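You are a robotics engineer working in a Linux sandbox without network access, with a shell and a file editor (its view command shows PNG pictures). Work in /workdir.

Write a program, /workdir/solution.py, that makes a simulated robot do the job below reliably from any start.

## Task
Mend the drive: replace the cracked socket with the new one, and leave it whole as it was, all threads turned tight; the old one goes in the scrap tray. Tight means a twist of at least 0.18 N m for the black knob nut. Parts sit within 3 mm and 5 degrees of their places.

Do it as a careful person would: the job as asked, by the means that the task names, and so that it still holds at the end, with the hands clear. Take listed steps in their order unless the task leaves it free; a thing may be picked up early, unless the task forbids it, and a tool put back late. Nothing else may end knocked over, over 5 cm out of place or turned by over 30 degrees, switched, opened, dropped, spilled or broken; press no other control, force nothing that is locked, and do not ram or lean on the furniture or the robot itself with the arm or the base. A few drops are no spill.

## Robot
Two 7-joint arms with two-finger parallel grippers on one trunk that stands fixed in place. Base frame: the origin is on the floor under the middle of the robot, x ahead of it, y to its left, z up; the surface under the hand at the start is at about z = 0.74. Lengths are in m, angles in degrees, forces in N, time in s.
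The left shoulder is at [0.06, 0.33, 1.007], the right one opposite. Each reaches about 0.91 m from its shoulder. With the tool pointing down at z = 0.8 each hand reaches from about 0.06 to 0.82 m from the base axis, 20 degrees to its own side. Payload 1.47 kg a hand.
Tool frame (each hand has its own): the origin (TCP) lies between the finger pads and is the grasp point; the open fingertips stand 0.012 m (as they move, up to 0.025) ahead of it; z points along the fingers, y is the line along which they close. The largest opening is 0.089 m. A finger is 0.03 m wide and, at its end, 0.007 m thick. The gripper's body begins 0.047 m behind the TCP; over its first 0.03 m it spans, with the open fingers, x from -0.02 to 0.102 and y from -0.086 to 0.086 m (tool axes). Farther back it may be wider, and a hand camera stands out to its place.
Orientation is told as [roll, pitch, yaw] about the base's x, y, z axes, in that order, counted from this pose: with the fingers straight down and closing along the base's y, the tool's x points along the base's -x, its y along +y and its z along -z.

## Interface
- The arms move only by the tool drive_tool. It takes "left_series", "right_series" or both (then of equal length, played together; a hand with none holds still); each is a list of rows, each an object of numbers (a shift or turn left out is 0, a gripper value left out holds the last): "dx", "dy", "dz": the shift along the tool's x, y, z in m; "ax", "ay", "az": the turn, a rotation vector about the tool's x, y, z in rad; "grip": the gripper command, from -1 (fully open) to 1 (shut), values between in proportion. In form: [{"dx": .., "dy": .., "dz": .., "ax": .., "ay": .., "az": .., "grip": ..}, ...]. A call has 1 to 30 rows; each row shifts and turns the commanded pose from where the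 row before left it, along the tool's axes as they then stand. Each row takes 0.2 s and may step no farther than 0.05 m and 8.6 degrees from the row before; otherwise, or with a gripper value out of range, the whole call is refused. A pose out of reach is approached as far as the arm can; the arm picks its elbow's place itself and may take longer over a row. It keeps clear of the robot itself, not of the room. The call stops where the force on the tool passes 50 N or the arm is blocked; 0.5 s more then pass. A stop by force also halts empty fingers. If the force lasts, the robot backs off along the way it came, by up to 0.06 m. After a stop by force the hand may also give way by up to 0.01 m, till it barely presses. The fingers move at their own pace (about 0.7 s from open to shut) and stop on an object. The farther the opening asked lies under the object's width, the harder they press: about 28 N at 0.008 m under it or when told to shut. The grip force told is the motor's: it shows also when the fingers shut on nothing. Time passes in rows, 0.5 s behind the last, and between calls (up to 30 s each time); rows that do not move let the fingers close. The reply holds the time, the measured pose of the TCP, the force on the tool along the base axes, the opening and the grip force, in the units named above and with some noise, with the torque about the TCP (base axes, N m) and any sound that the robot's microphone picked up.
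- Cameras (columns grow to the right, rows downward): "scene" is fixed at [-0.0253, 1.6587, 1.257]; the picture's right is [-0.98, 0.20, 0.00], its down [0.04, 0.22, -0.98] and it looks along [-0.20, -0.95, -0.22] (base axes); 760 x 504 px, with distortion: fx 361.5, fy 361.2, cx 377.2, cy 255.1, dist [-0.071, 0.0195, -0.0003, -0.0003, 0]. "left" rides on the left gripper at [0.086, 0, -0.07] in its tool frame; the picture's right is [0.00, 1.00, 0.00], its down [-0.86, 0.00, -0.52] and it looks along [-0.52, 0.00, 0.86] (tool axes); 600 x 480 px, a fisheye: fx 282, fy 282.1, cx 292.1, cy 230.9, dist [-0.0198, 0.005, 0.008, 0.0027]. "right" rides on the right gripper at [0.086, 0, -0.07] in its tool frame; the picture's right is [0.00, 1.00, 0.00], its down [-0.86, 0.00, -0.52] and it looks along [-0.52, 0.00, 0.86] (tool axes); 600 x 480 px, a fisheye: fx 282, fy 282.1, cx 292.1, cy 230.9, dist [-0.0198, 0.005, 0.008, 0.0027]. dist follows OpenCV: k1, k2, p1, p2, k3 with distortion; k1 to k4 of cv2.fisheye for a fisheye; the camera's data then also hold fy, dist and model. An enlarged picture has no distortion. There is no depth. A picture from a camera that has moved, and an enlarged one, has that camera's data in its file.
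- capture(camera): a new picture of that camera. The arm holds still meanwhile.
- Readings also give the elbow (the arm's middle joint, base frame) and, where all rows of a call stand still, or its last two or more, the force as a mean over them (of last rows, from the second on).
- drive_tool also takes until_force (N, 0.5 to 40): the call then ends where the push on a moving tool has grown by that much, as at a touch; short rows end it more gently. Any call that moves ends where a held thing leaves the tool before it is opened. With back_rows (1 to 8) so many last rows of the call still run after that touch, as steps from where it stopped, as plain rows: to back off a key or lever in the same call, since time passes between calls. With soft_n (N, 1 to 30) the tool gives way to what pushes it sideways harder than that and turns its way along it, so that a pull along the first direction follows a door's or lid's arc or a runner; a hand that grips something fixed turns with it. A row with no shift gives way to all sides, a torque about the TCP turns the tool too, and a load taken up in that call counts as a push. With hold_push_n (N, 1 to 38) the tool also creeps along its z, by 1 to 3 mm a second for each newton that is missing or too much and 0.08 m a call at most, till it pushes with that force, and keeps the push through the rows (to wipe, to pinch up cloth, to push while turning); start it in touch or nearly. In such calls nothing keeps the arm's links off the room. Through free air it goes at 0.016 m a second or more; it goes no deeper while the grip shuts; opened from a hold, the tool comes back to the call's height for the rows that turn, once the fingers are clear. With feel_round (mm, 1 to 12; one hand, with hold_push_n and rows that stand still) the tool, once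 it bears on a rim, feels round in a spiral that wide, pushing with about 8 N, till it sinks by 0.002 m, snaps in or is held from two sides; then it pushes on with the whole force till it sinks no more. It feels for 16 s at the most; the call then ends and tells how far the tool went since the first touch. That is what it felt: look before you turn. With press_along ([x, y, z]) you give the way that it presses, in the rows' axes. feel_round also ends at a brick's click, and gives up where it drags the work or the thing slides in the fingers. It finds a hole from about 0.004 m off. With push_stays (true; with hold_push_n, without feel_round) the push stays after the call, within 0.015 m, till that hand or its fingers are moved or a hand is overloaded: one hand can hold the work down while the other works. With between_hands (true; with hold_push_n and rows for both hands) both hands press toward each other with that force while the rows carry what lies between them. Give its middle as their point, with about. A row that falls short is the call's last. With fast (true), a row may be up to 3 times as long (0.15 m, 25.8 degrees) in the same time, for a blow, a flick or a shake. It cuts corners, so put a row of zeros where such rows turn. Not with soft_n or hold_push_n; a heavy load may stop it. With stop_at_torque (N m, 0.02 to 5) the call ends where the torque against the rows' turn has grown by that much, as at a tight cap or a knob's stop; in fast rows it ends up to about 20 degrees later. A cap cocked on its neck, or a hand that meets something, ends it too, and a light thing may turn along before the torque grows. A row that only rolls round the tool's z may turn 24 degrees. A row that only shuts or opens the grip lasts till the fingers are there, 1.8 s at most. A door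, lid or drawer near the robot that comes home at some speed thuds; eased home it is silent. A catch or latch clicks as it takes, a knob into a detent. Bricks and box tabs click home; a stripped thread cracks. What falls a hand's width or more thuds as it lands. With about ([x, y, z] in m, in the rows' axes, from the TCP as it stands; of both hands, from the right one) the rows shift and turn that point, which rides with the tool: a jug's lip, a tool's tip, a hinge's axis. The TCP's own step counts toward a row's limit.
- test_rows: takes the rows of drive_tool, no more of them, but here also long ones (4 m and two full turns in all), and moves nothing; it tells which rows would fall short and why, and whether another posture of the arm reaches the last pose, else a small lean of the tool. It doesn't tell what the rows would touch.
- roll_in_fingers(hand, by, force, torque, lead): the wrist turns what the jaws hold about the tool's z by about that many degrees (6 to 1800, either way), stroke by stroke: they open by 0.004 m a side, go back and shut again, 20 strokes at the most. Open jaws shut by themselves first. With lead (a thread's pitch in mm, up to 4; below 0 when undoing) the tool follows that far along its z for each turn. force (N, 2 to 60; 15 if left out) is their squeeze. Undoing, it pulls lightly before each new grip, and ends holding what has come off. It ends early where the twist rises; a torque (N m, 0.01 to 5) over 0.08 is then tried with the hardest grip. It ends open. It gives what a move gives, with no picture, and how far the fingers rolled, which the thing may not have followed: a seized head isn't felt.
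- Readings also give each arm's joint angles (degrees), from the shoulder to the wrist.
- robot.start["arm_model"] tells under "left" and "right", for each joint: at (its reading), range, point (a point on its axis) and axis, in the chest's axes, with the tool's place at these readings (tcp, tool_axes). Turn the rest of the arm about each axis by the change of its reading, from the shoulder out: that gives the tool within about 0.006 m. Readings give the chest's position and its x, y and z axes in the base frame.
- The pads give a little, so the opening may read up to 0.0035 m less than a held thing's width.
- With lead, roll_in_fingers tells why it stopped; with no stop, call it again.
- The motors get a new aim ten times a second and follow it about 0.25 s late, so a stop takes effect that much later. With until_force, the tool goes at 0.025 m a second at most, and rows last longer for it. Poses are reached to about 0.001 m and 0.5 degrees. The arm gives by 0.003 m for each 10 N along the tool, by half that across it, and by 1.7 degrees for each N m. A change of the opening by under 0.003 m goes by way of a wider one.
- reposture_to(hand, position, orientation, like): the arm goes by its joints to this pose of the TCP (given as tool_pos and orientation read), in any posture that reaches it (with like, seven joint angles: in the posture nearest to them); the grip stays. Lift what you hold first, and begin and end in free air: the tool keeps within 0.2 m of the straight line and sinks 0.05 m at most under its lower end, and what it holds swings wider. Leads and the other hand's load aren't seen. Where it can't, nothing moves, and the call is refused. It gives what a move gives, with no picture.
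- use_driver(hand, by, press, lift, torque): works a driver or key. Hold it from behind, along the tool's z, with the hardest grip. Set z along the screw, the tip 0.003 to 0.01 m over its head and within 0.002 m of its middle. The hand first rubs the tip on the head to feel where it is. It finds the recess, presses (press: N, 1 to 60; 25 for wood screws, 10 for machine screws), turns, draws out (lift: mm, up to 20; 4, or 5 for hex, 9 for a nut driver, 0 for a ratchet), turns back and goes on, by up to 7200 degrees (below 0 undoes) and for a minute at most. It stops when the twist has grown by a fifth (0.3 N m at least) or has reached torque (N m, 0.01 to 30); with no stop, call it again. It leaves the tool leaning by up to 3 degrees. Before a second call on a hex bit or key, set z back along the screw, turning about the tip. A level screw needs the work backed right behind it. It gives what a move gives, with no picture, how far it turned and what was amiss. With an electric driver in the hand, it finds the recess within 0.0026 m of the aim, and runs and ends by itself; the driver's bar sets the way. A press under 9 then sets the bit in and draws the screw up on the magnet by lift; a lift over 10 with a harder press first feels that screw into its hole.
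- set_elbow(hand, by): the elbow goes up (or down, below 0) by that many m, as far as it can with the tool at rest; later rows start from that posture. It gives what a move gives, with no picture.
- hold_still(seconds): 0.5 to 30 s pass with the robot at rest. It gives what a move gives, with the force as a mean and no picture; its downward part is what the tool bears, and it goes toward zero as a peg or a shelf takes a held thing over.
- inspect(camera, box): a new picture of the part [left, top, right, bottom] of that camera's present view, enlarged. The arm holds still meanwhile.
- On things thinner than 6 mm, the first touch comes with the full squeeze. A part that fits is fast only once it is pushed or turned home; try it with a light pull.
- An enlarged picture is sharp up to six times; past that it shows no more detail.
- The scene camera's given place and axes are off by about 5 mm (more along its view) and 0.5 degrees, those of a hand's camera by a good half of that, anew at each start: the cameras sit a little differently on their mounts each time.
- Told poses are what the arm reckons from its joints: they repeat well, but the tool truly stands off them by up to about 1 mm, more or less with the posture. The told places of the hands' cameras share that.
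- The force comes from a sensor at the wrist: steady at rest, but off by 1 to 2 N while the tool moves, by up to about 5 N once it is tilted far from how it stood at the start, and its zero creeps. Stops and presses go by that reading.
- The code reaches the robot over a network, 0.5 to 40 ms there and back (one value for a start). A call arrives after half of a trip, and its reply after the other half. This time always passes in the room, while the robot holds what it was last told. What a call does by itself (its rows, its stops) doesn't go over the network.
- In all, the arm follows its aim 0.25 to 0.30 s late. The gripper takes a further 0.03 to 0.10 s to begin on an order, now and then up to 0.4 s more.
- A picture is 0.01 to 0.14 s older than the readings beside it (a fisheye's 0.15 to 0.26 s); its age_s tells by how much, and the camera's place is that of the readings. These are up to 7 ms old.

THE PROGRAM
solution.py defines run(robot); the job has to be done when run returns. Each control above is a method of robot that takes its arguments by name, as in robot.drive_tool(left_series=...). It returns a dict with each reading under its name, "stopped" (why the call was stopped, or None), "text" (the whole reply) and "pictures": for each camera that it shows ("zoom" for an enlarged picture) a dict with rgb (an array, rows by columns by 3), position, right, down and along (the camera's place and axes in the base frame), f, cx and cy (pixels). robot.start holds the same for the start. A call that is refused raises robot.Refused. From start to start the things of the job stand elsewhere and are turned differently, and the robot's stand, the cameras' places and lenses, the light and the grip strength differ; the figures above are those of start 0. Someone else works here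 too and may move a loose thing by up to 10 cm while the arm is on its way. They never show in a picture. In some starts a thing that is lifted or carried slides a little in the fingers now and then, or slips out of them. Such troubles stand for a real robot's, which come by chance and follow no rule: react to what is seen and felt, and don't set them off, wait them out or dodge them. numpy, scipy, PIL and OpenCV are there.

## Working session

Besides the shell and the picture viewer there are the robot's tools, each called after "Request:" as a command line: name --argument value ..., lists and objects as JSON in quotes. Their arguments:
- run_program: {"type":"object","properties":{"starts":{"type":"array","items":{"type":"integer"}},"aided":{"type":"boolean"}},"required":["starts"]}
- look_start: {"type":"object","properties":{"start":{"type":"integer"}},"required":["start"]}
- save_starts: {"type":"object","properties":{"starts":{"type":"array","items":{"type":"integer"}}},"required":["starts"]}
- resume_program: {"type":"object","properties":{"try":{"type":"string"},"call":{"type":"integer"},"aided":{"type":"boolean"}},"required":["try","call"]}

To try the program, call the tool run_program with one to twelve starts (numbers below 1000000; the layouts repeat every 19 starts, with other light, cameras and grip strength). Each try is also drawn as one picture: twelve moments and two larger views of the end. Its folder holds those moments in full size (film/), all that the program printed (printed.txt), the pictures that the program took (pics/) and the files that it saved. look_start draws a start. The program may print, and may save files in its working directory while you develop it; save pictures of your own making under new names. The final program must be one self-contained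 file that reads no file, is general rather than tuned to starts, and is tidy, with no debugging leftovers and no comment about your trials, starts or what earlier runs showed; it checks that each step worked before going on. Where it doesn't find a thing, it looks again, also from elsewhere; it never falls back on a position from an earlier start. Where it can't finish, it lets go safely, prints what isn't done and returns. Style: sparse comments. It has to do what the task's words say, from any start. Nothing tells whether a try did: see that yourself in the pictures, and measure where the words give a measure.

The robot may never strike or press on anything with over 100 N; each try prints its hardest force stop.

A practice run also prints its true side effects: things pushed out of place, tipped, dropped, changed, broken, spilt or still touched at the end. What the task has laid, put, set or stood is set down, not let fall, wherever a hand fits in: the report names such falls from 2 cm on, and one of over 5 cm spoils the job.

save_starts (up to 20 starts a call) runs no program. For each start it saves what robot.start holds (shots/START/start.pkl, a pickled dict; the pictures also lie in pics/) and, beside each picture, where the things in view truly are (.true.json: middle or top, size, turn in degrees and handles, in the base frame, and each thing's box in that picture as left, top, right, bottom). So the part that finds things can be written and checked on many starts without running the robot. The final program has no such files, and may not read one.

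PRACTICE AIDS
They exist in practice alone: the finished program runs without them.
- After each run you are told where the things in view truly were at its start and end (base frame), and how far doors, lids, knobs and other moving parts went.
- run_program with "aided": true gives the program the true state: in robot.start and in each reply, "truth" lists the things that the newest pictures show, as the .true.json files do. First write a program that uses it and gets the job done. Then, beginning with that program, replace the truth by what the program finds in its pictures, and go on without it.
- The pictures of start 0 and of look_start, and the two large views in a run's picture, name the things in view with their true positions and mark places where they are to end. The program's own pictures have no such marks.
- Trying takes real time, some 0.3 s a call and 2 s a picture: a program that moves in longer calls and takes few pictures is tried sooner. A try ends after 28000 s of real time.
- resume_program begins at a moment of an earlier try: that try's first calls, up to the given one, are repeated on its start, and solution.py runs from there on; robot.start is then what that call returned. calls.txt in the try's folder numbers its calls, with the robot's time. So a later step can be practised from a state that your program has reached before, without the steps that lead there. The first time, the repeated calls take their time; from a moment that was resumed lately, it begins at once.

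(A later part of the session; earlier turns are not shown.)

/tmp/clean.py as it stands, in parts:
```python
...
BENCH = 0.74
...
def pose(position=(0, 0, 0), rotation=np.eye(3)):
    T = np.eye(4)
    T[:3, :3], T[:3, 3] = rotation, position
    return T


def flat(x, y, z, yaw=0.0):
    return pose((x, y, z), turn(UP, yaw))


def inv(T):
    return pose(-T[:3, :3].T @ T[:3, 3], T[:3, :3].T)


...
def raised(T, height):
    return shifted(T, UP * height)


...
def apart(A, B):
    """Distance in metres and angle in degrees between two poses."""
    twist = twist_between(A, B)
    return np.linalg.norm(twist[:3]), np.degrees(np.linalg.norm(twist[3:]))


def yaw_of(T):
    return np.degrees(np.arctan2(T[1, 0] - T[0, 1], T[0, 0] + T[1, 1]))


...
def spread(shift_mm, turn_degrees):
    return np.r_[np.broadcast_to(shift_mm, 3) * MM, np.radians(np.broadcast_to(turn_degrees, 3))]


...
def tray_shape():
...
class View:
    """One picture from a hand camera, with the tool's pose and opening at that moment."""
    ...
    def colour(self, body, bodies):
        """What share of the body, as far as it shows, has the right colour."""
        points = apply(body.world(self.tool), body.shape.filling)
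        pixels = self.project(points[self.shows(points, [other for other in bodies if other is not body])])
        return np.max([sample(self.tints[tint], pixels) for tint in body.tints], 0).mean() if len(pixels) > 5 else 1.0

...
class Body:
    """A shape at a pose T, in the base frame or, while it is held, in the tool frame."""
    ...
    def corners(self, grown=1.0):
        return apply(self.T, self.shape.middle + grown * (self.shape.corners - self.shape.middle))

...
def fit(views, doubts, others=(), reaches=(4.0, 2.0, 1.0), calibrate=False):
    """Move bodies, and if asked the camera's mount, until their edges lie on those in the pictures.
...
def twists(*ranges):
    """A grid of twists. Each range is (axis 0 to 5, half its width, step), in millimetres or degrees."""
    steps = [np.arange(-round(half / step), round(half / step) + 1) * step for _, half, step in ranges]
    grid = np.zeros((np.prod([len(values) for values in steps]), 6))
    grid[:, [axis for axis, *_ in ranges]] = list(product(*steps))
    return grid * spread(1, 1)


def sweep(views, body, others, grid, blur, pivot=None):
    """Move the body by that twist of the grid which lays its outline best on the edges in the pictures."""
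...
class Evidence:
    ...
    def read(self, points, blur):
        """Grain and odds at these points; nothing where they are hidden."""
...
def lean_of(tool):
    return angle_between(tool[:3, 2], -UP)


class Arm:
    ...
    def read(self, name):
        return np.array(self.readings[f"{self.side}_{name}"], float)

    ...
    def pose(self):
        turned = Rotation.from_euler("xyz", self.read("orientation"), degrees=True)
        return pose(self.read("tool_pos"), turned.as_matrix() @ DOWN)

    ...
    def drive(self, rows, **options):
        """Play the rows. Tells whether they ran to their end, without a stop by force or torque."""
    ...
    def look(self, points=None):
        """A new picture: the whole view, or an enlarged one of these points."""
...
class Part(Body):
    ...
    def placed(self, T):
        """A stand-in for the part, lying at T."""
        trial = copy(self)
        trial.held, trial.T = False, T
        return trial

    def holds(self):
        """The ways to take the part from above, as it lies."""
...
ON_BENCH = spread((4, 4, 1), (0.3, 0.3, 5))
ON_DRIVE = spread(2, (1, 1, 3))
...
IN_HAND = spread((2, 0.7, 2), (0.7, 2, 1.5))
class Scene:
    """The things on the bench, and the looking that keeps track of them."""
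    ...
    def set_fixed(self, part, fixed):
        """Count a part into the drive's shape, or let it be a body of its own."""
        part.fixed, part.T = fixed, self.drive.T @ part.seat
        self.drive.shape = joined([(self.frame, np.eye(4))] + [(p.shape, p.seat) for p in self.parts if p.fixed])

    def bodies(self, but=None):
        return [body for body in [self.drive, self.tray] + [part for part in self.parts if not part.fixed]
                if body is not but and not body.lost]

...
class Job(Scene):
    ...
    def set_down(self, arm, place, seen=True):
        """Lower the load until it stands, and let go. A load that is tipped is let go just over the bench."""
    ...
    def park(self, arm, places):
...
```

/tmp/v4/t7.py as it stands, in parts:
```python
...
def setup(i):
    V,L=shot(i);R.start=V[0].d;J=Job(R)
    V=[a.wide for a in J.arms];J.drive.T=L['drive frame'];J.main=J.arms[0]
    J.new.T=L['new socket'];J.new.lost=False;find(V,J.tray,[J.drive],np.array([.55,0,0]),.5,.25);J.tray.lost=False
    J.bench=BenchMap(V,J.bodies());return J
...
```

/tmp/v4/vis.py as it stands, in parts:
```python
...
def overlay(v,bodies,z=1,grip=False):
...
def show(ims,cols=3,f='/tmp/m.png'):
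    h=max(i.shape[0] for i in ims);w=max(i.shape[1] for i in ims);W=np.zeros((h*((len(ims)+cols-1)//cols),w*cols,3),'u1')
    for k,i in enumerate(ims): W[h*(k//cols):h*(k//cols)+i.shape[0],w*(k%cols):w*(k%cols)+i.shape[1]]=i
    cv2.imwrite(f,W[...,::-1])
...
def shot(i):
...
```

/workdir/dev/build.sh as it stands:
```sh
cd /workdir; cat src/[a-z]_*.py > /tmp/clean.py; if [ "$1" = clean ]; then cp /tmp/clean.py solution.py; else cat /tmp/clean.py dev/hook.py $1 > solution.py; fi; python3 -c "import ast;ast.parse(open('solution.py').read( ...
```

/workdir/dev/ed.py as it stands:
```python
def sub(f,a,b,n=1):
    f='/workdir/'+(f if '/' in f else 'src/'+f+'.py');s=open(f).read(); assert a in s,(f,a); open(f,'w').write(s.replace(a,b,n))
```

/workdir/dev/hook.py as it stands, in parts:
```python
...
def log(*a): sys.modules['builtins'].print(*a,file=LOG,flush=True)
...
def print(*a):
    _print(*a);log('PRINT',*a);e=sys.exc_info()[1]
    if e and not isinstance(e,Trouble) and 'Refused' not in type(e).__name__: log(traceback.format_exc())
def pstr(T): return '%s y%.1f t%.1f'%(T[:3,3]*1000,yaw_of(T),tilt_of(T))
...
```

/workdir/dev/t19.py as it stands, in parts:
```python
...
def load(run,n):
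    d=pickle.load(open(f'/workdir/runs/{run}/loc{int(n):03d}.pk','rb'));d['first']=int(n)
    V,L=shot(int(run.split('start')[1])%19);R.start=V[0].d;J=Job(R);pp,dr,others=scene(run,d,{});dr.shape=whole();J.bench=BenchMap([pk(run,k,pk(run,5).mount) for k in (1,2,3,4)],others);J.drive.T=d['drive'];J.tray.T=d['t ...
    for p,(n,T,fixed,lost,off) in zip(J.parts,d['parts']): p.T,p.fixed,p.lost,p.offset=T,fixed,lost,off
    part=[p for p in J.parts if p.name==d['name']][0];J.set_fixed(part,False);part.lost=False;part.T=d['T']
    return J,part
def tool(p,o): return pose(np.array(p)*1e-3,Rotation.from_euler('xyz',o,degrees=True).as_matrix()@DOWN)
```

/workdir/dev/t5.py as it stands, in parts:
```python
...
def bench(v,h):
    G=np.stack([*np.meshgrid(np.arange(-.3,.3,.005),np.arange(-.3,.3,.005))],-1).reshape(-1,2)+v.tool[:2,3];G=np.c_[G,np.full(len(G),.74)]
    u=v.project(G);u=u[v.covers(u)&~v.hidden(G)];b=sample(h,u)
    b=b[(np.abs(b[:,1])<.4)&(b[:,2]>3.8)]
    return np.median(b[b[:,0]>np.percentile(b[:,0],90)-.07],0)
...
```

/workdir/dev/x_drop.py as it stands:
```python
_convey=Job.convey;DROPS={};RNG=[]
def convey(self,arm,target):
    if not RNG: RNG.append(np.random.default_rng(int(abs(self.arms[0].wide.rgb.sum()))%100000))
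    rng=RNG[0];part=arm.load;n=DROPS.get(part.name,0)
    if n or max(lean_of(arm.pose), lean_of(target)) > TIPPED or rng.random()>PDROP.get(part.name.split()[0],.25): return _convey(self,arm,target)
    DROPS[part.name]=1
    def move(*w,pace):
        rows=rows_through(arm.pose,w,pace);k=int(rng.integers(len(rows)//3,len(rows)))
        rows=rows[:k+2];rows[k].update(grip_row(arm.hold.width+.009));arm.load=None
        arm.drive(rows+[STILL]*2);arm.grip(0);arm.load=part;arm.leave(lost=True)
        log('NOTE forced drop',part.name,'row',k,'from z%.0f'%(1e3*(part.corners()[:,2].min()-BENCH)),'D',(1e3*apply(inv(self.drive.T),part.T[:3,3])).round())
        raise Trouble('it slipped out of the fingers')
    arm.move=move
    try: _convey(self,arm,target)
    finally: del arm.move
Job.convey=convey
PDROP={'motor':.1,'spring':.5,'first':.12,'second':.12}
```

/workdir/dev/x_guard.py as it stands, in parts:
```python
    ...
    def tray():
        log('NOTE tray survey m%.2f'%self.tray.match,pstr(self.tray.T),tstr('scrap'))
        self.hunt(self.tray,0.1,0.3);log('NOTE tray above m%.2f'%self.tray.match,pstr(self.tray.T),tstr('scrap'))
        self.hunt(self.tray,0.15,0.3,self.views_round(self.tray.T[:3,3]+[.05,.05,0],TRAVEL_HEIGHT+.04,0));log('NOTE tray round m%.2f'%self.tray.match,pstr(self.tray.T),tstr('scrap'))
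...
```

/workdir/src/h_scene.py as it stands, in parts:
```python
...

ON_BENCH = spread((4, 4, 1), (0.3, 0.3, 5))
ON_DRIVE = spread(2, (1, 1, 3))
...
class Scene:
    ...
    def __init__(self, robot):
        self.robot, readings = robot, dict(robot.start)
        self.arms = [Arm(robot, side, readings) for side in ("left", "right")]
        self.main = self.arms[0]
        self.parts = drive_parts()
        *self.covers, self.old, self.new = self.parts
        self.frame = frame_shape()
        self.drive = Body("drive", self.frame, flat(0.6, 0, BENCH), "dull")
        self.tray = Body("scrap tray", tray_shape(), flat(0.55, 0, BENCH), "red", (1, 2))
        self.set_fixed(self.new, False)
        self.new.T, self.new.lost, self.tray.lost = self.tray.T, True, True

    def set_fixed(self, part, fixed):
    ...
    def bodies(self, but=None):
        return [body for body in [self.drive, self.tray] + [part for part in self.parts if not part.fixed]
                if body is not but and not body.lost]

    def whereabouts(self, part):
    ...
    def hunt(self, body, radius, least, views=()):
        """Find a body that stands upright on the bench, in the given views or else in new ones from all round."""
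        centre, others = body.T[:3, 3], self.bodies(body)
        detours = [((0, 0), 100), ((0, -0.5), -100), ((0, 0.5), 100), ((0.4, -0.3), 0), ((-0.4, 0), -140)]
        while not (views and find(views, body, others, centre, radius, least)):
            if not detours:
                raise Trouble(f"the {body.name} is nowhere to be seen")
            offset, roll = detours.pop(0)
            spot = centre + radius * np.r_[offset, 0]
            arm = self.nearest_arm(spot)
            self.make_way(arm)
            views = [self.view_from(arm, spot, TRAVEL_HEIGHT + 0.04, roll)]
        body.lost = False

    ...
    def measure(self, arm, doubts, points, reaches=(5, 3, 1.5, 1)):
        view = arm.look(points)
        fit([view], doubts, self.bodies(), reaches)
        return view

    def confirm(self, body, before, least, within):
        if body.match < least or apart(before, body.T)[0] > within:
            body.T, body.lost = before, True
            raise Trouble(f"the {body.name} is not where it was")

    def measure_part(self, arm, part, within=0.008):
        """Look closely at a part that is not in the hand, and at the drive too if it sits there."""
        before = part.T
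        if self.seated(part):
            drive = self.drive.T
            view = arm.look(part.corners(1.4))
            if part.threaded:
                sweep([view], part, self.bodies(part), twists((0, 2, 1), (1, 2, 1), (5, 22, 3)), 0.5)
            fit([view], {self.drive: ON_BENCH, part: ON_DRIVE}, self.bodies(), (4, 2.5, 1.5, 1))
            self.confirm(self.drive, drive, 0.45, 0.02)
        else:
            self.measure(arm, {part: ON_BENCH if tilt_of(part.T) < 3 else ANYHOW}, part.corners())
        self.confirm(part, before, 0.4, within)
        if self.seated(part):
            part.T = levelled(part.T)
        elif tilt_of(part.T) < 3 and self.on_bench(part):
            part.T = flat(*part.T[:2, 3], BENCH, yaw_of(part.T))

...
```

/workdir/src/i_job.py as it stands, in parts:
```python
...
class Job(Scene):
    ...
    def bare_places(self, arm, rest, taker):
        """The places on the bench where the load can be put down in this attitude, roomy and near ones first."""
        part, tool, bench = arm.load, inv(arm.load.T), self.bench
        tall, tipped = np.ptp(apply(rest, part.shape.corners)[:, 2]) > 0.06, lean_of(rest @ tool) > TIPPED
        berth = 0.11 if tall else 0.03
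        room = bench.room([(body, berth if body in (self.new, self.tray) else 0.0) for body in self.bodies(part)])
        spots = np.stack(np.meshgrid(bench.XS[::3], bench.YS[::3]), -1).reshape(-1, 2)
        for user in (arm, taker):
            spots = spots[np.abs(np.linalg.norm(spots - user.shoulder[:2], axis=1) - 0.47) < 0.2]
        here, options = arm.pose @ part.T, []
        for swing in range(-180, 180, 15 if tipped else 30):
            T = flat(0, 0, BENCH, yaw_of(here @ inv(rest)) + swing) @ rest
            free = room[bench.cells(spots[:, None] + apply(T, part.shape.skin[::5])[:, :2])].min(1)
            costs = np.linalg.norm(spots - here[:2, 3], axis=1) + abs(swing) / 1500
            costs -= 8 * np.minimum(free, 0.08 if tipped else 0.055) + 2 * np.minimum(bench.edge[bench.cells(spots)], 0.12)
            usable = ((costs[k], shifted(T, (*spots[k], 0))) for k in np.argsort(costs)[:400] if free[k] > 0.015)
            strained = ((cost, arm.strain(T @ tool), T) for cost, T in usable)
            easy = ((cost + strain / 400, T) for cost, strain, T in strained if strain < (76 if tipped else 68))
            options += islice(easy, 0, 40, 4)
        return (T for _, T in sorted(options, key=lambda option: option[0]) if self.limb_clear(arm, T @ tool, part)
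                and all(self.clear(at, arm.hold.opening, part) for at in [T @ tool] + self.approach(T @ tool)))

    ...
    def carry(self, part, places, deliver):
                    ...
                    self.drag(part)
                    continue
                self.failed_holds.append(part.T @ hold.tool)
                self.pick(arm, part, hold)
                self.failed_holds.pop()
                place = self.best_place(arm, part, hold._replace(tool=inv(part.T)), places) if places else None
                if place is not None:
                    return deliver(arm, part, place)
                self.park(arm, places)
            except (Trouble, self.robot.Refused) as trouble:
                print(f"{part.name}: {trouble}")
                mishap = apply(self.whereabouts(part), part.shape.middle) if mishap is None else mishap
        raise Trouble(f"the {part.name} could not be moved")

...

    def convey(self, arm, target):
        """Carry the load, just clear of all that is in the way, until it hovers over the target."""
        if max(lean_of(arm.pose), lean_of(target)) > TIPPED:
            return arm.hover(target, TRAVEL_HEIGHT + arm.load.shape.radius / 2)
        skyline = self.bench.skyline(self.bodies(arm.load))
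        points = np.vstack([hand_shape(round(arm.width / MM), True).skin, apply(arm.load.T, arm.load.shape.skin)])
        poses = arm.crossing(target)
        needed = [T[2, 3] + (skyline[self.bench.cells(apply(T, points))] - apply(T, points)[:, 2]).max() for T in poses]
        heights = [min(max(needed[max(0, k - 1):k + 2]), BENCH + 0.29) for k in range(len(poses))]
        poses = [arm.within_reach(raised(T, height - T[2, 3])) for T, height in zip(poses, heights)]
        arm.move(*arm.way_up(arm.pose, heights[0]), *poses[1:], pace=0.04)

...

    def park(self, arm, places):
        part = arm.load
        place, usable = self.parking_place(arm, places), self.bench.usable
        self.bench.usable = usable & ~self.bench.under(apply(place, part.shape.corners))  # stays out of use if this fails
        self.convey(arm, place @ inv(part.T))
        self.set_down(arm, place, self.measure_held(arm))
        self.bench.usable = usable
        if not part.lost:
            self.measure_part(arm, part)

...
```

View /tmp/m.png

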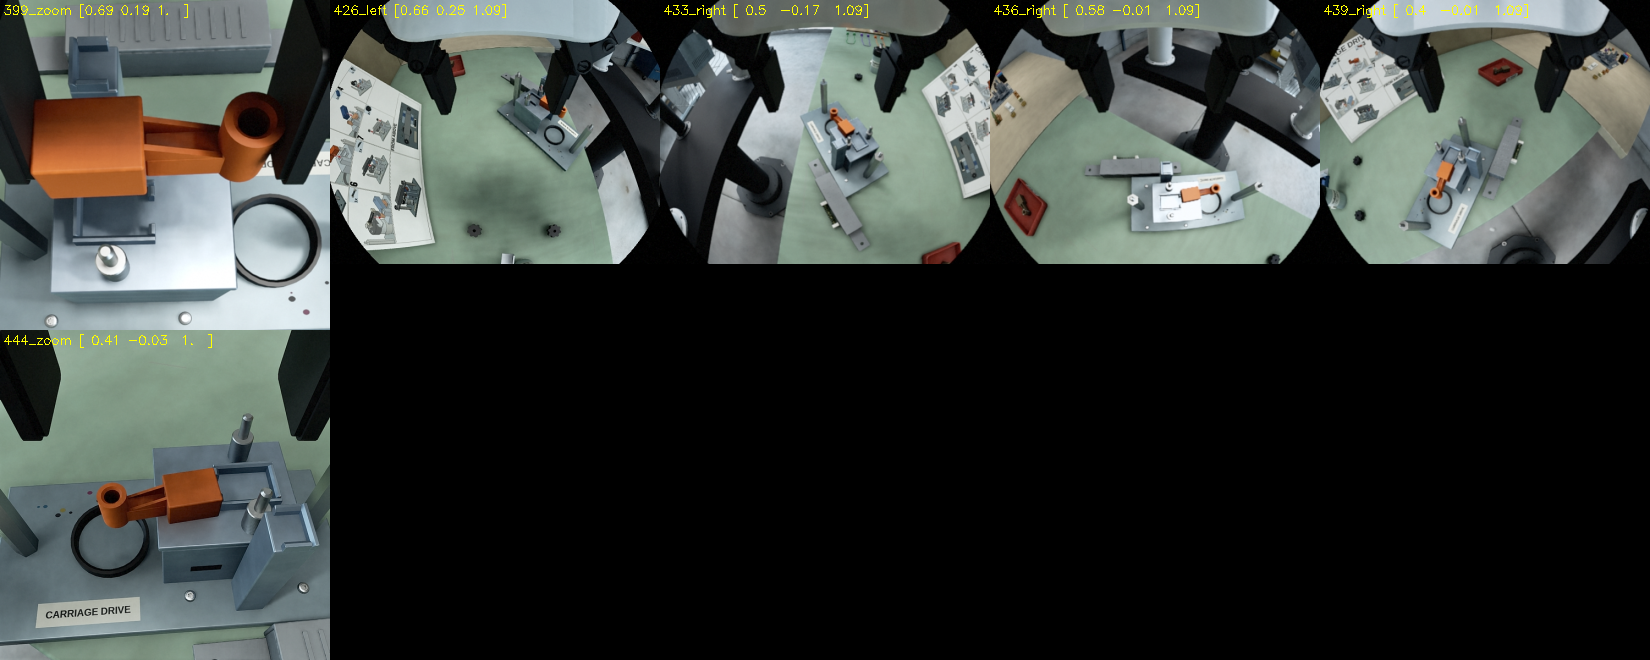

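```bash
cd /workdir; cat > dev/t32.py <<'EOF'
exec(open('/workdir/dev/t7.py').read().split("if __name__")[0])
from PIL import Image
V0,L=shot(17);told=V0[1].told
def pic(run,name,width,mount):
    p=json.load(open(f'/workdir/runs/{run}/pics/{name}.json'));p['rgb']=np.array(Image.open(f'/workdir/runs/{run}/pics/{name}.png').convert('RGB'))
    cam=pose(p['position'],Rotation.from_matrix(np.array([p['right'],p['down'],p['along']]).T).as_matrix())
    v=View(p,cam@inv(told),width,mount);v.name=name;return v
J=setup(17);run='032_start207';m=np.zeros(6)
for p in J.covers: J.set_fixed(p,False);p.lost=True
V=[pic(run,n,.075,m) for n in('360_right','363_right','366_right','370_right')]
J.drive.T=flat(*J.drive.T[:2,3],BENCH,yaw_of(J.drive.T))
fit(V,{J.drive:spread((8,8,.1),(.05,.05,3))},J.bodies(),(8,5,3,2,1),calibrate=True);print(pstr(J.drive.T),J.drive.match,m*[1e3,1e3,1e3,57,57,57])
J.set_fixed(J.old,False);v=pic(run,'374_zoom',.077,m)
fit([v],{J.drive:ON_BENCH,J.old:ON_DRIVE},J.bodies(),(4,2.5,1.5,1));print(pstr(J.drive.T),J.drive.match,J.old.match)
ims=[overlay(v,[J.drive,J.old])]
J.old.lost=True;v=pic(run,'399_zoom',.067,m);D=J.drive.T
J.new.held=True;J.new.T=inv(v.tool)@raised(D@J.new.seat,0);h=min((h for h in J.new.placed(D@J.new.seat).holds() if h.width>.06),key=lambda h:apart(D@J.new.seat@h.tool,v.tool)[1]);J.new.T=inv(h.tool)
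print(lean_of(v.tool),v.tool[:3,3])
fit([v],{J.new:2*IN_HAND},J.bodies(),(4,3,2,1.2,1));print(J.new.match)
ims.append(overlay(v,[J.drive,J.new]))
fit([v],{J.new:IN_HAND,J.drive:ON_BENCH},J.bodies(),(3,2,1.2,1));print(pstr(J.drive.T),J.drive.match,J.new.match,v.colour(J.drive,[J.drive,J.new]))
ims.append(overlay(v,[J.drive,J.new]));show(ims)
EOF
python3 dev/t32.py
```

```text
[645.7  142.68 739.99] yaw -13.38 tilt 0.02 0.6494929524298206 [-0.39  0.31  2.3  -0.22 -0.33 -0.04]
[645.86 142.28 739.7 ] yaw -13.35 tilt 0.05 0.8762223350783613 0.8352008663413691
19.012401431979384 [0.67 0.13 0.9 ]
0.8550893744141546
[644.   141.65 739.7 ] yaw -12.86 tilt 0.06 0.44010857181436003 0.8616720228308838 0.9568523
```

View /tmp/m.png

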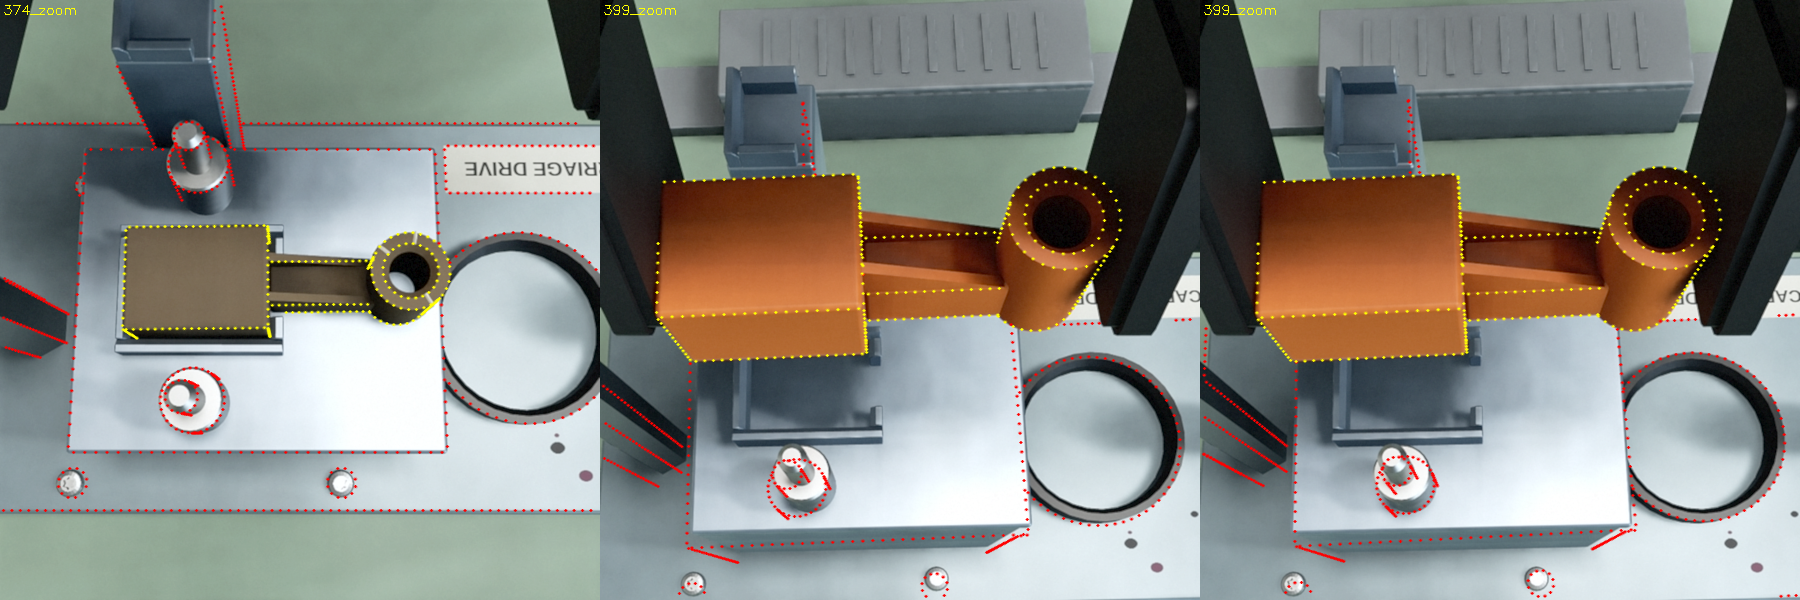

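```bash
cd /workdir; python3 - <<'EOF'
exec(open('/workdir/dev/ed.py').read())
sub('h_scene','''        self.tray = Body("scrap tray", tray_shape(), flat(0.55, 0, BENCH), "red", (1, 2))
        self.set_fixed(self.new, False)
        self.new.T, self.new.lost, self.tray.lost = self.tray.T, True, True
''','''        self.tray = Body("scrap tray", tray_shape(), None, "red", (1, 2))
        self.set_fixed(self.new, False)
        self.new.T = None
''')
sub('h_scene','''        return [body for body in [self.drive, self.tray] + [part for part in self.parts if not part.fixed]
                if body is not but and not body.lost]
''','''        """The things that have been found, each where it was last seen."""
        return [body for body in [self.drive, self.tray] + [part for part in self.parts if not part.fixed]
                if body is not but and body.T is not None]
''')
sub('h_scene','''        centre, others = body.T[:3, 3], self.bodies(body)
''','''        centre, others = WORK_AREA if body.T is None else body.T[:3, 3], self.bodies(body)
''')
sub('h_scene','''ON_BENCH = spread''','''WORK_AREA = np.array([0.55, 0, BENCH])
ON_BENCH = spread''')
sub('h_scene','''        view = arm.look(points)
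        fit([view], doubts, self.bodies(), reaches)
        return view
''','''        view = arm.look(points)
        self.align(view, doubts, reaches)
        return view

    def align(self, view, doubts, reaches):
        """Fit bodies to a view. The drive stands loose, so if it fits badly it is sought a little farther off."""
        drive, before = self.drive, {body: body.T for body in doubts}
        fit([view], doubts, self.bodies(), reaches)
        if drive in doubts and drive.match < 0.6:
            first, drive.T = {body: (body.T, body.match) for body in doubts}, before[drive]
            sweep([view], drive, self.bodies(drive), twists((0, 8, 1), (1, 8, 1), (5, 4, 1)), 0.7)
            shift = drive.T @ inv(before[drive])
            for body in doubts:
                body.T = before[body] if body.held else shift @ before[body]
            fit([view], doubts, self.bodies(), reaches)
            if drive.match < first[drive][1]:
                for body in doubts:
                    body.T, body.match = first[body]
''')
sub('h_scene','''            fit([view], {self.drive: ON_BENCH, part: ON_DRIVE}, self.bodies(), (4, 2.5, 1.5, 1))
''','''            self.align(view, {self.drive: ON_BENCH, part: ON_DRIVE}, (4, 2.5, 1.5, 1))
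''')
sub('i_job','''        berth = 0.11 if tall else 0.03
        room = bench.room([(body, berth if body in (self.new, self.tray) else 0.0) for body in self.bodies(part)])
''','''        berths = dict.fromkeys((self.new, self.tray), 0.11 if tall else 0.03)
        room = bench.room([(body, 0.1 if body.lost else berths.get(body, 0.0)) for body in self.bodies(part)])
''')
sub('i_job','''                self.park(arm, places)
            elif arm.pose''','''                self.park(arm, places, wary=True)
            elif arm.pose''')
sub('i_job','''    def convey(self, arm, target):
        """Carry the load, just clear of all that is in the way, until it hovers over the target."""
''','''    def convey(self, arm, target, wary=False):
        """Carry the load just clear of all that is in the way, or if wary of all that might be, to over the target."""
''')
sub('i_job','''        skyline = self.bench.skyline(self.bodies(arm.load))
''','''        skyline = self.bench.skyline(self.bodies(arm.load))
        if wary:
            skyline = np.maximum(skyline, self.drive.corners()[:, 2].max() + 0.018)
''')
sub('i_job','''    def park(self, arm, places):''','''    def park(self, arm, places, wary=False):''')
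sub('i_job','''        self.convey(arm, place @ inv(part.T))
        self.set_down(arm, place, self''','''        self.convey(arm, place @ inv(part.T), wary)
        self.set_down(arm, place, self''')
sub('dev/x_drop.py','def convey(self,arm,target):','def convey(self,arm,target,wary=False):')
sub('dev/x_drop.py','_convey(self,arm,target)','_convey(self,arm,target,wary)',9)
sub('dev/t32.py',"J.set_fixed(p,False);p.lost=True","J.set_fixed(p,False);p.T=None")
sub('dev/t32.py',"J.old.lost=True","J.old.T=None")
sub('dev/t32.py',"fit([v],{J.new:IN_HAND,J.drive:ON_BENCH},J.bodies(),(3,2,1.2,1))","J.align(v,{J.new:IN_HAND,J.drive:ON_BENCH},(3,2,1.2,1))")
EOF
grep -n "\.lost" src/*.py | cut -c1-150; python3 dev/t32.py
```

```text
src/d_view.py:163:        self.held, self.lost, self.match = False, False, 0.0
src/f_arm.py:62:        part.held, part.lost, part.T = False, lost, self.pose @ part.T
src/h_scene.py:116:        body.lost = False
src/h_scene.py:132:                    part.lost = False
src/h_scene.py:174:            body.T, body.lost = before, True
src/i_job.py:161:        room = bench.room([(body, 0.1 if body.lost else berths.get(body, 0.0)) for body in self.bodies(part)])
src/i_job.py:231:                    if body.lost:
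src/i_job.py:233:                if part.lost and not self.locate(part):
src/i_job.py:288:        part.lost = True
src/i_job.py:312:            part.lost = True
src/i_job.py:326:            part.lost = True
src/i_job.py:391:        if not part.lost:
src/i_job.py:403:        part.lost = part.match < 0.3 or not self.over(self.tray, part, -0.015)
src/i_job.py:404:        if part.lost:
[645.7  142.68 739.99] yaw -13.38 tilt 0.02 0.6494929524298206 [-0.39  0.31  2.3  -0.22 -0.33 -0.04]
[645.86 142.28 739.7 ] yaw -13.35 tilt 0.05 0.8762223350783613 0.8352008663413691
19.012401431979384 [0.67 0.13 0.9 ]
0.8550893744141546
[643.73 140.38 739.81] yaw -14.39 tilt 0.14 0.8443918533340432 0.8616720228293293 1.0
```

```bash
cd /workdir; cat >> dev/x_drop.py <<'EOF'
_confirm=Scene.confirm;FAKED=[]
def confirm(self,body,before,least,within):
    if RNG and not FAKED and body in(self.drive,self.tray) and RNG[0].random()<(.12 if any(a.load for a in self.arms) else .02):
        FAKED.append(1);log('NOTE faked loss',body.name);least=2
    _confirm(self,body,before,least,within)
Scene.confirm=confirm
EOF
bash dev/build.sh dev/x_drop.py; python3 dev/t7.py 5
```

```text
2038 solution.py
5 | cra:r w67 l0>0 r-32>4 | new:l w67 l0>0 r128>33 | 14 | 6s
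```

Request:
run_program --starts '[140,141,142,143,144,145,146,147,148,150]' --aided true

```text
start 140: the program ran to its end; ended at 1690 s after 957 calls; force stops 0; side effects: none; picture: runs/034_start140/film.png
truly, at the start (base frame, m): drive frame middle [0.574, 0.179, 0.805], turned -152.0 degrees; new socket middle [0.449, -0.222, 0.752], turned -54.0 degrees; keeper block middle [0.535, 0.15, 0.846], turned -152.0 degrees; drive motor middle [0.595, 0.2, 0.816], turned -152.0 degrees; pulley guard middle [0.577, 0.173, 0.872], turned -152.0 degrees; tension spring pack middle [0.53, 0.202, 0.864], turned -152.0 degrees; black knob nut middle [0.669, 0.223, 0.873], turned -152.0 degrees; black knob nut middle [0.484, 0.123, 0.873], turned -152.0 degrees; cracked socket middle [0.551, 0.159, 0.828], turned -152.0 degrees; scrap tray top [0.665, -0.208, 0.744], turned -79.0 degrees; scrap tray middle [0.665, -0.208, 0.752], turned -82.0 degrees
truly, at the end (base frame, m): drive frame middle [0.573, 0.179, 0.805], turned -152.0 degrees; new socket middle [0.55, 0.16, 0.828], turned -152.0 degrees; keeper block middle [0.534, 0.151, 0.846], turned -152.0 degrees; drive motor middle [0.595, 0.201, 0.816], turned -152.0 degrees; pulley guard middle [0.577, 0.174, 0.872], turned -151.0 degrees; tension spring pack middle [0.529, 0.203, 0.864], turned -151.0 degrees; black knob nut middle [0.669, 0.223, 0.873], turned 157.0 degrees; black knob nut middle [0.484, 0.124, 0.873], turned -87.0 degrees; cracked socket middle [0.665, -0.209, 0.755], turned 98.0 degrees; scrap tray top [0.665, -0.208, 0.744], turned -79.0 degrees
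guard: it slipped out of the fingers
spring pack: it slipped out of the fingers
keeper: the drive is not where it was
cracked socket: it slipped out of the fingers
spring pack: it does not snap in with this side up
second knob nut: it slipped out of the fingers
The drive is mended.

start 141: the program ran to its end; ended at 1037 s after 566 calls; force stops 0; side effects: none; picture: runs/034_start141/film.png
truly, at the start (base frame, m): drive frame middle [0.615, 0.238, 0.805], turned -41.0 degrees; new socket middle [0.566, -0.06, 0.752], turned 179.0 degrees; keeper block middle [0.655, 0.211, 0.846], turned -41.0 degrees; drive motor middle [0.588, 0.25, 0.816], turned -41.0 degrees; pulley guard middle [0.619, 0.242, 0.872], turned -41.0 degrees; tension spring pack middle [0.608, 0.188, 0.864], turned -41.0 degrees; black knob nut middle [0.54, 0.311, 0.873], turned -41.0 degrees; black knob nut middle [0.698, 0.174, 0.873], turned -41.0 degrees; cracked socket middle [0.641, 0.223, 0.828], turned -41.0 degrees; scrap tray top [0.693, -0.025, 0.744], turned -100.0 degrees
truly, at the end (base frame, m): drive frame middle [0.614, 0.237, 0.805], turned -41.0 degrees; new socket middle [0.641, 0.223, 0.828], turned -41.0 degrees; keeper block middle [0.655, 0.21, 0.846], turned -41.0 degrees; drive motor middle [0.587, 0.25, 0.816], turned -41.0 degrees; pulley guard middle [0.619, 0.242, 0.872], turned -41.0 degrees; tension spring pack middle [0.608, 0.188, 0.864], turned -42.0 degrees; black knob nut middle [0.539, 0.311, 0.873], turned -53.0 degrees; black knob nut middle [0.698, 0.173, 0.873], turned -76.0 degrees; cracked socket middle [0.693, -0.025, 0.756], turned -118.0 degrees; scrap tray top [0.693, -0.025, 0.744], turned -100.0 degrees
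spring pack: it slipped out of the fingers
guard: the drive is not where it was
The drive is mended.

start 142: the program ran to its end; ended at 1814 s after 972 calls; force stops 0; side effects: none; picture: runs/034_start142/film.png
truly, at the start (base frame, m): drive frame middle [0.599, 0.245, 0.805], turned -112.0 degrees; new socket middle [0.522, -0.177, 0.752], turned 171.0 degrees; keeper block middle [0.586, 0.198, 0.846], turned -112.0 degrees; drive motor middle [0.602, 0.274, 0.816], turned -112.0 degrees; pulley guard middle [0.605, 0.242, 0.872], turned -112.0 degrees; tension spring pack middle [0.55, 0.235, 0.864], turned -112.0 degrees; black knob nut middle [0.645, 0.339, 0.873], turned -112.0 degrees; black knob nut middle [0.565, 0.145, 0.873], turned -112.0 degrees; cracked socket middle [0.594, 0.215, 0.828], turned -112.0 degrees; scrap tray top [0.515, 0.001, 0.744], turned 180.0 degrees; scrap tray middle [0.515, 0.001, 0.752], turned 177.0 degrees
truly, at the end (base frame, m): drive frame middle [0.597, 0.245, 0.805], turned -113.0 degrees; new socket middle [0.591, 0.216, 0.828], turned -112.0 degrees; keeper block middle [0.584, 0.198, 0.846], turned -113.0 degrees; drive motor middle [0.6, 0.275, 0.816], turned -114.0 degrees; pulley guard middle [0.603, 0.243, 0.872], turned -113.0 degrees; tension spring pack middle [0.548, 0.236, 0.864], turned 67.0 degrees; black knob nut middle [0.643, 0.339, 0.873], turned -148.0 degrees; black knob nut middle [0.562, 0.146, 0.873], turned -167.0 degrees; cracked socket middle [0.515, 0.001, 0.756], turned -153.0 degrees; scrap tray top [0.515, 0.001, 0.744], turned 180.0 degrees; brass thumb nut middle [0.525, -0.625, 0.748], turned -90.0 degrees
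keeper: it slipped out of the fingers
cracked socket: the scrap tray is not where it was
new socket: the new socket is not where it was
spring pack: it slipped out of the fingers
spring pack: it does not snap in with this side up
spring pack: the spring pack is not where it was
spring pack: the spring pack is not where it was
spring pack: it does not snap in with this side up
spring pack: it has popped out again
guard: it slipped out of the fingers
The drive is mended.

start 143: the program ran to its end; ended at 1249 s after 665 calls; force stops 0; side effects: none; picture: runs/034_start143/film.png
truly, at the start (base frame, m): drive frame middle [0.568, 0.191, 0.805], turned -85.0 degrees; new socket middle [0.448, 0.143, 0.752], turned -48.0 degrees; keeper block middle [0.579, 0.144, 0.846], turned -85.0 degrees; drive motor middle [0.557, 0.219, 0.816], turned -85.0 degrees; pulley guard middle [0.575, 0.192, 0.872], turned -85.0 degrees; tension spring pack middle [0.53, 0.16, 0.864], turned -85.0 degrees; black knob nut middle [0.566, 0.296, 0.873], turned -85.0 degrees; black knob nut middle [0.584, 0.087, 0.873], turned -85.0 degrees; cracked socket middle [0.578, 0.162, 0.828], turned -85.0 degrees; scrap tray top [0.561, -0.026, 0.744], turned -176.0 degrees; scrap tray middle [0.561, -0.026, 0.752], turned -179.0 degrees
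truly, at the end (base frame, m): drive frame middle [0.568, 0.191, 0.805], turned -85.0 degrees; new socket middle [0.577, 0.162, 0.828], turned -85.0 degrees; keeper block middle [0.579, 0.143, 0.846], turned 95.0 degrees; drive motor middle [0.557, 0.219, 0.816], turned -85.0 degrees; pulley guard middle [0.575, 0.192, 0.872], turned -85.0 degrees; tension spring pack middle [0.529, 0.16, 0.864], turned -84.0 degrees; black knob nut middle [0.565, 0.296, 0.873], turned 81.0 degrees; black knob nut middle [0.584, 0.087, 0.873], turned 62.0 degrees; cracked socket middle [0.561, -0.026, 0.755], turned 31.0 degrees; scrap tray top [0.561, -0.026, 0.744], turned -176.0 degrees; brass thumb nut middle [0.525, -0.625, 0.748], turned -90.0 degrees
keeper: it slipped out of the fingers
cracked socket: the scrap tray is not where it was
cracked socket: it slipped out of the fingers
guard: it slipped out of the fingers
The drive is mended.

start 144: the program ran to its end; ended at 2695 s after 1407 calls; force stops 0; side effects: none; picture: runs/034_start144/film.png
truly, at the start (base frame, m): drive frame middle [0.658, 0.081, 0.805], turned -65.0 degrees; new socket middle [0.48, -0.063, 0.752], turned -143.0 degrees; keeper block middle [0.684, 0.04, 0.846], turned -65.0 degrees; drive motor middle [0.638, 0.104, 0.816], turned -65.0 degrees; pulley guard middle [0.664, 0.084, 0.872], turned -65.0 degrees; tension spring pack middle [0.632, 0.039, 0.864], turned -65.0 degrees; black knob nut middle [0.619, 0.179, 0.873], turned -65.0 degrees; black knob nut middle [0.708, -0.011, 0.873], turned -65.0 degrees; cracked socket middle [0.676, 0.057, 0.828], turned -65.0 degrees; scrap tray top [0.583, -0.246, 0.744], turned -117.0 degrees; scrap tray middle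 [0.583, -0.246, 0.752], turned -120.0 degrees
truly, at the end (base frame, m): drive frame middle [0.657, 0.081, 0.805], turned -65.0 degrees; new socket middle [0.674, 0.057, 0.828], turned -64.0 degrees; keeper block middle [0.683, 0.04, 0.846], turned -65.0 degrees; drive motor middle [0.636, 0.104, 0.816], turned -68.0 degrees; pulley guard middle [0.662, 0.084, 0.872], turned -65.0 degrees; tension spring pack middle [0.631, 0.039, 0.864], turned -65.0 degrees; black knob nut middle [0.618, 0.179, 0.873], turned 164.0 degrees; black knob nut middle [0.707, -0.011, 0.873], turned 16.0 degrees; cracked socket middle [0.582, -0.246, 0.756], turned -75.0 degrees; scrap tray top [0.583, -0.246, 0.744], turned -117.0 degrees
second knob nut: it slipped out of the fingers
spring pack: it slipped out of the fingers
new socket: the drive is not where it was
spring pack: it does not snap in with this side up
spring pack: the spring pack is not where it was
spring pack: it does not snap in with this side up
spring pack: the spring pack is not where it was
spring pack: it does not snap in with this side up
spring pack: the spring pack is not where it was
spring pack: it does not snap in with this side up
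spring pack: the spring pack is not where it was
spring pack: it does not snap in with this side up
spring pack: it does not snap in with this side up
spring pack: the spring pack is not where it was
spring pack: it does not snap in with this side up
first knob nut: it slipped out of the fingers
The drive is mended.

start 145: the program ran to its end; ended at 1258 s after 669 calls; force stops 0; side effects: none; picture: runs/034_start145/film.png
truly, at the start (base frame, m): drive frame middle [0.55, 0.135, 0.805], turned -122.0 degrees; new socket middle [0.557, -0.112, 0.752], turned 37.0 degrees; keeper block middle [0.53, 0.091, 0.846], turned -122.0 degrees; drive motor middle [0.558, 0.164, 0.816], turned -122.0 degrees; pulley guard middle [0.556, 0.132, 0.872], turned -122.0 degrees; tension spring pack middle [0.501, 0.133, 0.864], turned -122.0 degrees; black knob nut middle [0.611, 0.221, 0.873], turned -122.0 degrees; black knob nut middle [0.5, 0.042, 0.873], turned -122.0 degrees; cracked socket middle [0.54, 0.107, 0.828], turned -122.0 degrees; scrap tray top [0.716, -0.354, 0.744], turned -126.0 degrees
truly, at the end (base frame, m): drive frame middle [0.547, 0.136, 0.805], turned -122.0 degrees; new socket middle [0.537, 0.108, 0.828], turned -121.0 degrees; keeper block middle [0.527, 0.093, 0.846], turned -122.0 degrees; drive motor middle [0.556, 0.166, 0.816], turned -125.0 degrees; pulley guard middle [0.553, 0.132, 0.872], turned -122.0 degrees; tension spring pack middle [0.497, 0.136, 0.864], turned -122.0 degrees; black knob nut middle [0.609, 0.222, 0.873], turned -153.0 degrees; black knob nut middle [0.496, 0.044, 0.873], turned 45.0 degrees; cracked socket middle [0.717, -0.355, 0.755], turned -98.0 degrees; scrap tray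 top [0.716, -0.354, 0.744], turned -126.0 degrees
cracked socket: it slipped out of the fingers
spring pack: it does not snap in with this side up
guard: it slipped out of the fingers
The drive is mended.

start 146: the program ran to its end; ended at 2364 s after 1135 calls; force stops 0; side effects: none; picture: runs/034_start146/film.png
truly, at the start (base frame, m): drive frame middle [0.656, 0.112, 0.805], turned -110.0 degrees; new socket middle [0.547, -0.215, 0.752], turned 101.0 degrees; keeper block middle [0.646, 0.065, 0.846], turned -110.0 degrees; drive motor middle [0.658, 0.142, 0.816], turned -110.0 degrees; pulley guard middle [0.662, 0.11, 0.872], turned -110.0 degrees; tension spring pack middle [0.608, 0.1, 0.864], turned -110.0 degrees; black knob nut middle [0.698, 0.208, 0.873], turned -110.0 degrees; black knob nut middle [0.627, 0.011, 0.873], turned -110.0 degrees; cracked socket middle [0.652, 0.082, 0.828], turned -110.0 degrees; scrap tray top [0.753, -0.293, 0.744], turned -88.0 degrees
truly, at the end (base frame, m): drive frame middle [0.656, 0.112, 0.805], turned -110.0 degrees; new socket middle [0.652, 0.082, 0.828], turned -110.0 degrees; keeper block middle [0.646, 0.064, 0.846], turned -110.0 degrees; drive motor middle [0.657, 0.141, 0.816], turned -110.0 degrees; pulley guard middle [0.648, 0.273, 0.754], turned -168.0 degrees; tension spring pack middle [0.73, 0.261, 0.75], turned 65.0 degrees; black knob nut middle [0.733, 0.321, 0.75], turned -179.0 degrees; black knob nut middle [0.567, -0.065, 0.75], turned -20.0 degrees; cracked socket middle [0.753, -0.292, 0.756], turned -90.0 degrees; scrap tray top [0.753, -0.293, 0.744], turned -88.0 degrees
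guard: it slipped out of the fingers
spring pack: it slipped out of the fingers
spring pack: the left hand was stopped in row 3 (left hand): the held thing left the tool; the commanded pose is now the measured one
spring pack: the fingers met something on the way to it
spring pack: the left hand was stopped in row 3 (left hand): the held thing left the tool; the commanded pose is now the measured one
spring pack: no hand can get at it
spring pack: no hand can get at it
spring pack: no hand can get at it
spring pack: no hand can get at it
spring pack: no hand can get at it
spring pack: no hand can get at it
spring pack: no hand can get at it
Stopped: the spring pack could not be moved. Not done: fit the spring pack; fit the guard; fit the second knob nut; fit the first knob nut.

start 147: the program ran to its end; ended at 1396 s after 731 calls; force stops 0; side effects: none; picture: runs/034_start147/film.png
truly, at the start (base frame, m): drive frame middle [0.631, 0.149, 0.805], turned -91.0 degrees; new socket middle [0.456, 0.125, 0.752], turned -137.0 degrees; keeper block middle [0.636, 0.101, 0.846], turned -91.0 degrees; drive motor middle [0.623, 0.177, 0.816], turned -91.0 degrees; pulley guard middle [0.637, 0.149, 0.872], turned -91.0 degrees; tension spring pack middle [0.589, 0.122, 0.864], turned -91.0 degrees; black knob nut middle [0.639, 0.254, 0.873], turned -91.0 degrees; black knob nut middle [0.635, 0.044, 0.873], turned -91.0 degrees; cracked socket middle [0.637, 0.119, 0.828], turned -91.0 degrees; scrap tray top [0.628, -0.271, 0.744], turned -80.0 degrees; scrap tray middle [0.628, -0.271, 0.752], turned -83.0 degrees
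truly, at the end (base frame, m): drive frame middle [0.629, 0.149, 0.805], turned -91.0 degrees; new socket middle [0.635, 0.119, 0.828], turned -92.0 degrees; keeper block middle [0.635, 0.101, 0.846], turned -91.0 degrees; drive motor middle [0.622, 0.178, 0.816], turned -91.0 degrees; pulley guard middle [0.636, 0.149, 0.872], turned -91.0 degrees; tension spring pack middle [0.587, 0.122, 0.864], turned -90.0 degrees; black knob nut middle [0.638, 0.254, 0.873], turned 78.0 degrees; black knob nut middle [0.634, 0.044, 0.873], turned 101.0 degrees; cracked socket middle [0.628, -0.273, 0.755], turned 97.0 degrees; scrap tray top [0.628, -0.271, 0.744], turned -80.0 degrees
second knob nut: it slipped out of the fingers
cracked socket: it slipped out of the fingers
cracked socket: the scrap tray is not where it was
spring pack: it slipped out of the fingers
The drive is mended.

start 148: the program ran to its end; ended at 1228 s after 633 calls; force stops 0; side effects: none; picture: runs/034_start148/film.png
truly, at the start (base frame, m): drive frame middle [0.612, 0.194, 0.805], turned -123.0 degrees; new socket middle [0.592, -0.038, 0.752], turned -113.0 degrees; keeper block middle [0.591, 0.15, 0.846], turned -123.0 degrees; drive motor middle [0.62, 0.222, 0.816], turned -123.0 degrees; pulley guard middle [0.617, 0.19, 0.872], turned -123.0 degrees; tension spring pack middle [0.562, 0.194, 0.864], turned -123.0 degrees; black knob nut middle [0.675, 0.278, 0.873], turned -123.0 degrees; black knob nut middle [0.559, 0.102, 0.873], turned -123.0 degrees; cracked socket middle [0.601, 0.165, 0.828], turned -123.0 degrees; scrap tray top [0.555, -0.249, 0.744], turned -90.0 degrees; scrap tray middle [0.555, -0.249, 0.752], turned -92.0 degrees
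truly, at the end (base frame, m): drive frame middle [0.61, 0.195, 0.805], turned -124.0 degrees; new socket middle [0.6, 0.167, 0.828], turned -124.0 degrees; keeper block middle [0.589, 0.151, 0.846], turned -124.0 degrees; drive motor middle [0.62, 0.223, 0.816], turned -124.0 degrees; pulley guard middle [0.616, 0.19, 0.872], turned -124.0 degrees; tension spring pack middle [0.561, 0.195, 0.864], turned -124.0 degrees; black knob nut middle [0.675, 0.278, 0.873], turned -158.0 degrees; black knob nut middle [0.557, 0.104, 0.873], turned -178.0 degrees; cracked socket middle [0.55, -0.249, 0.756], turned -169.0 degrees; scrap tray top [0.556, -0.249, 0.744], turned -90.0 degrees
spring pack: it slipped out of the fingers
cracked socket: it slipped out of the fingers
new socket: the drive is not where it was
The drive is mended.

start 150: the program ran to its end; ended at 1635 s after 850 calls; force stops 0; side effects: none; picture: runs/034_start150/film.png
truly, at the start (base frame, m): drive frame middle [0.644, 0.135, 0.805], turned -13.0 degrees; new socket middle [0.683, -0.171, 0.752], turned -175.0 degrees; keeper block middle [0.692, 0.13, 0.846], turned -13.0 degrees; drive motor middle [0.614, 0.133, 0.816], turned -13.0 degrees; pulley guard middle [0.645, 0.141, 0.872], turned -13.0 degrees; tension spring pack middle [0.661, 0.088, 0.864], turned -13.0 degrees; black knob nut middle [0.543, 0.165, 0.873], turned -13.0 degrees; black knob nut middle [0.747, 0.117, 0.873], turned -13.0 degrees; cracked socket middle [0.674, 0.135, 0.828], turned -13.0 degrees; scrap tray top [0.789, -0.315, 0.744], turned -78.0 degrees
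truly, at the end (base frame, m): drive frame middle [0.644, 0.136, 0.805], turned -13.0 degrees; new socket middle [0.674, 0.136, 0.828], turned -13.0 degrees; keeper block middle [0.692, 0.132, 0.846], turned -13.0 degrees; drive motor middle [0.614, 0.135, 0.816], turned -13.0 degrees; pulley guard middle [0.646, 0.142, 0.872], turned -13.0 degrees; tension spring pack middle [0.661, 0.089, 0.864], turned -12.0 degrees; black knob nut middle [0.543, 0.165, 0.873], turned 140.0 degrees; black knob nut middle [0.747, 0.119, 0.873], turned -172.0 degrees; cracked socket middle [0.789, -0.314, 0.755], turned 175.0 degrees; scrap tray top [0.789, -0.315, 0.744], turned -78.0 degrees
second knob nut: it slipped out of the fingers
spring pack: it slipped out of the fingers
cracked socket: the scrap tray is not where it was
cracked socket: it slipped out of the fingers
new socket: it has slid in the fingers
new socket: it slipped out of the fingers
guard: it slipped out of the fingers
second knob nut: it found no way there; nothing moved
second knob nut: it found no way there; nothing moved
The drive is mended.
```

```bash
cd /workdir; cp old/solution_v8.py solution.py
```

```text
(no output)
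```

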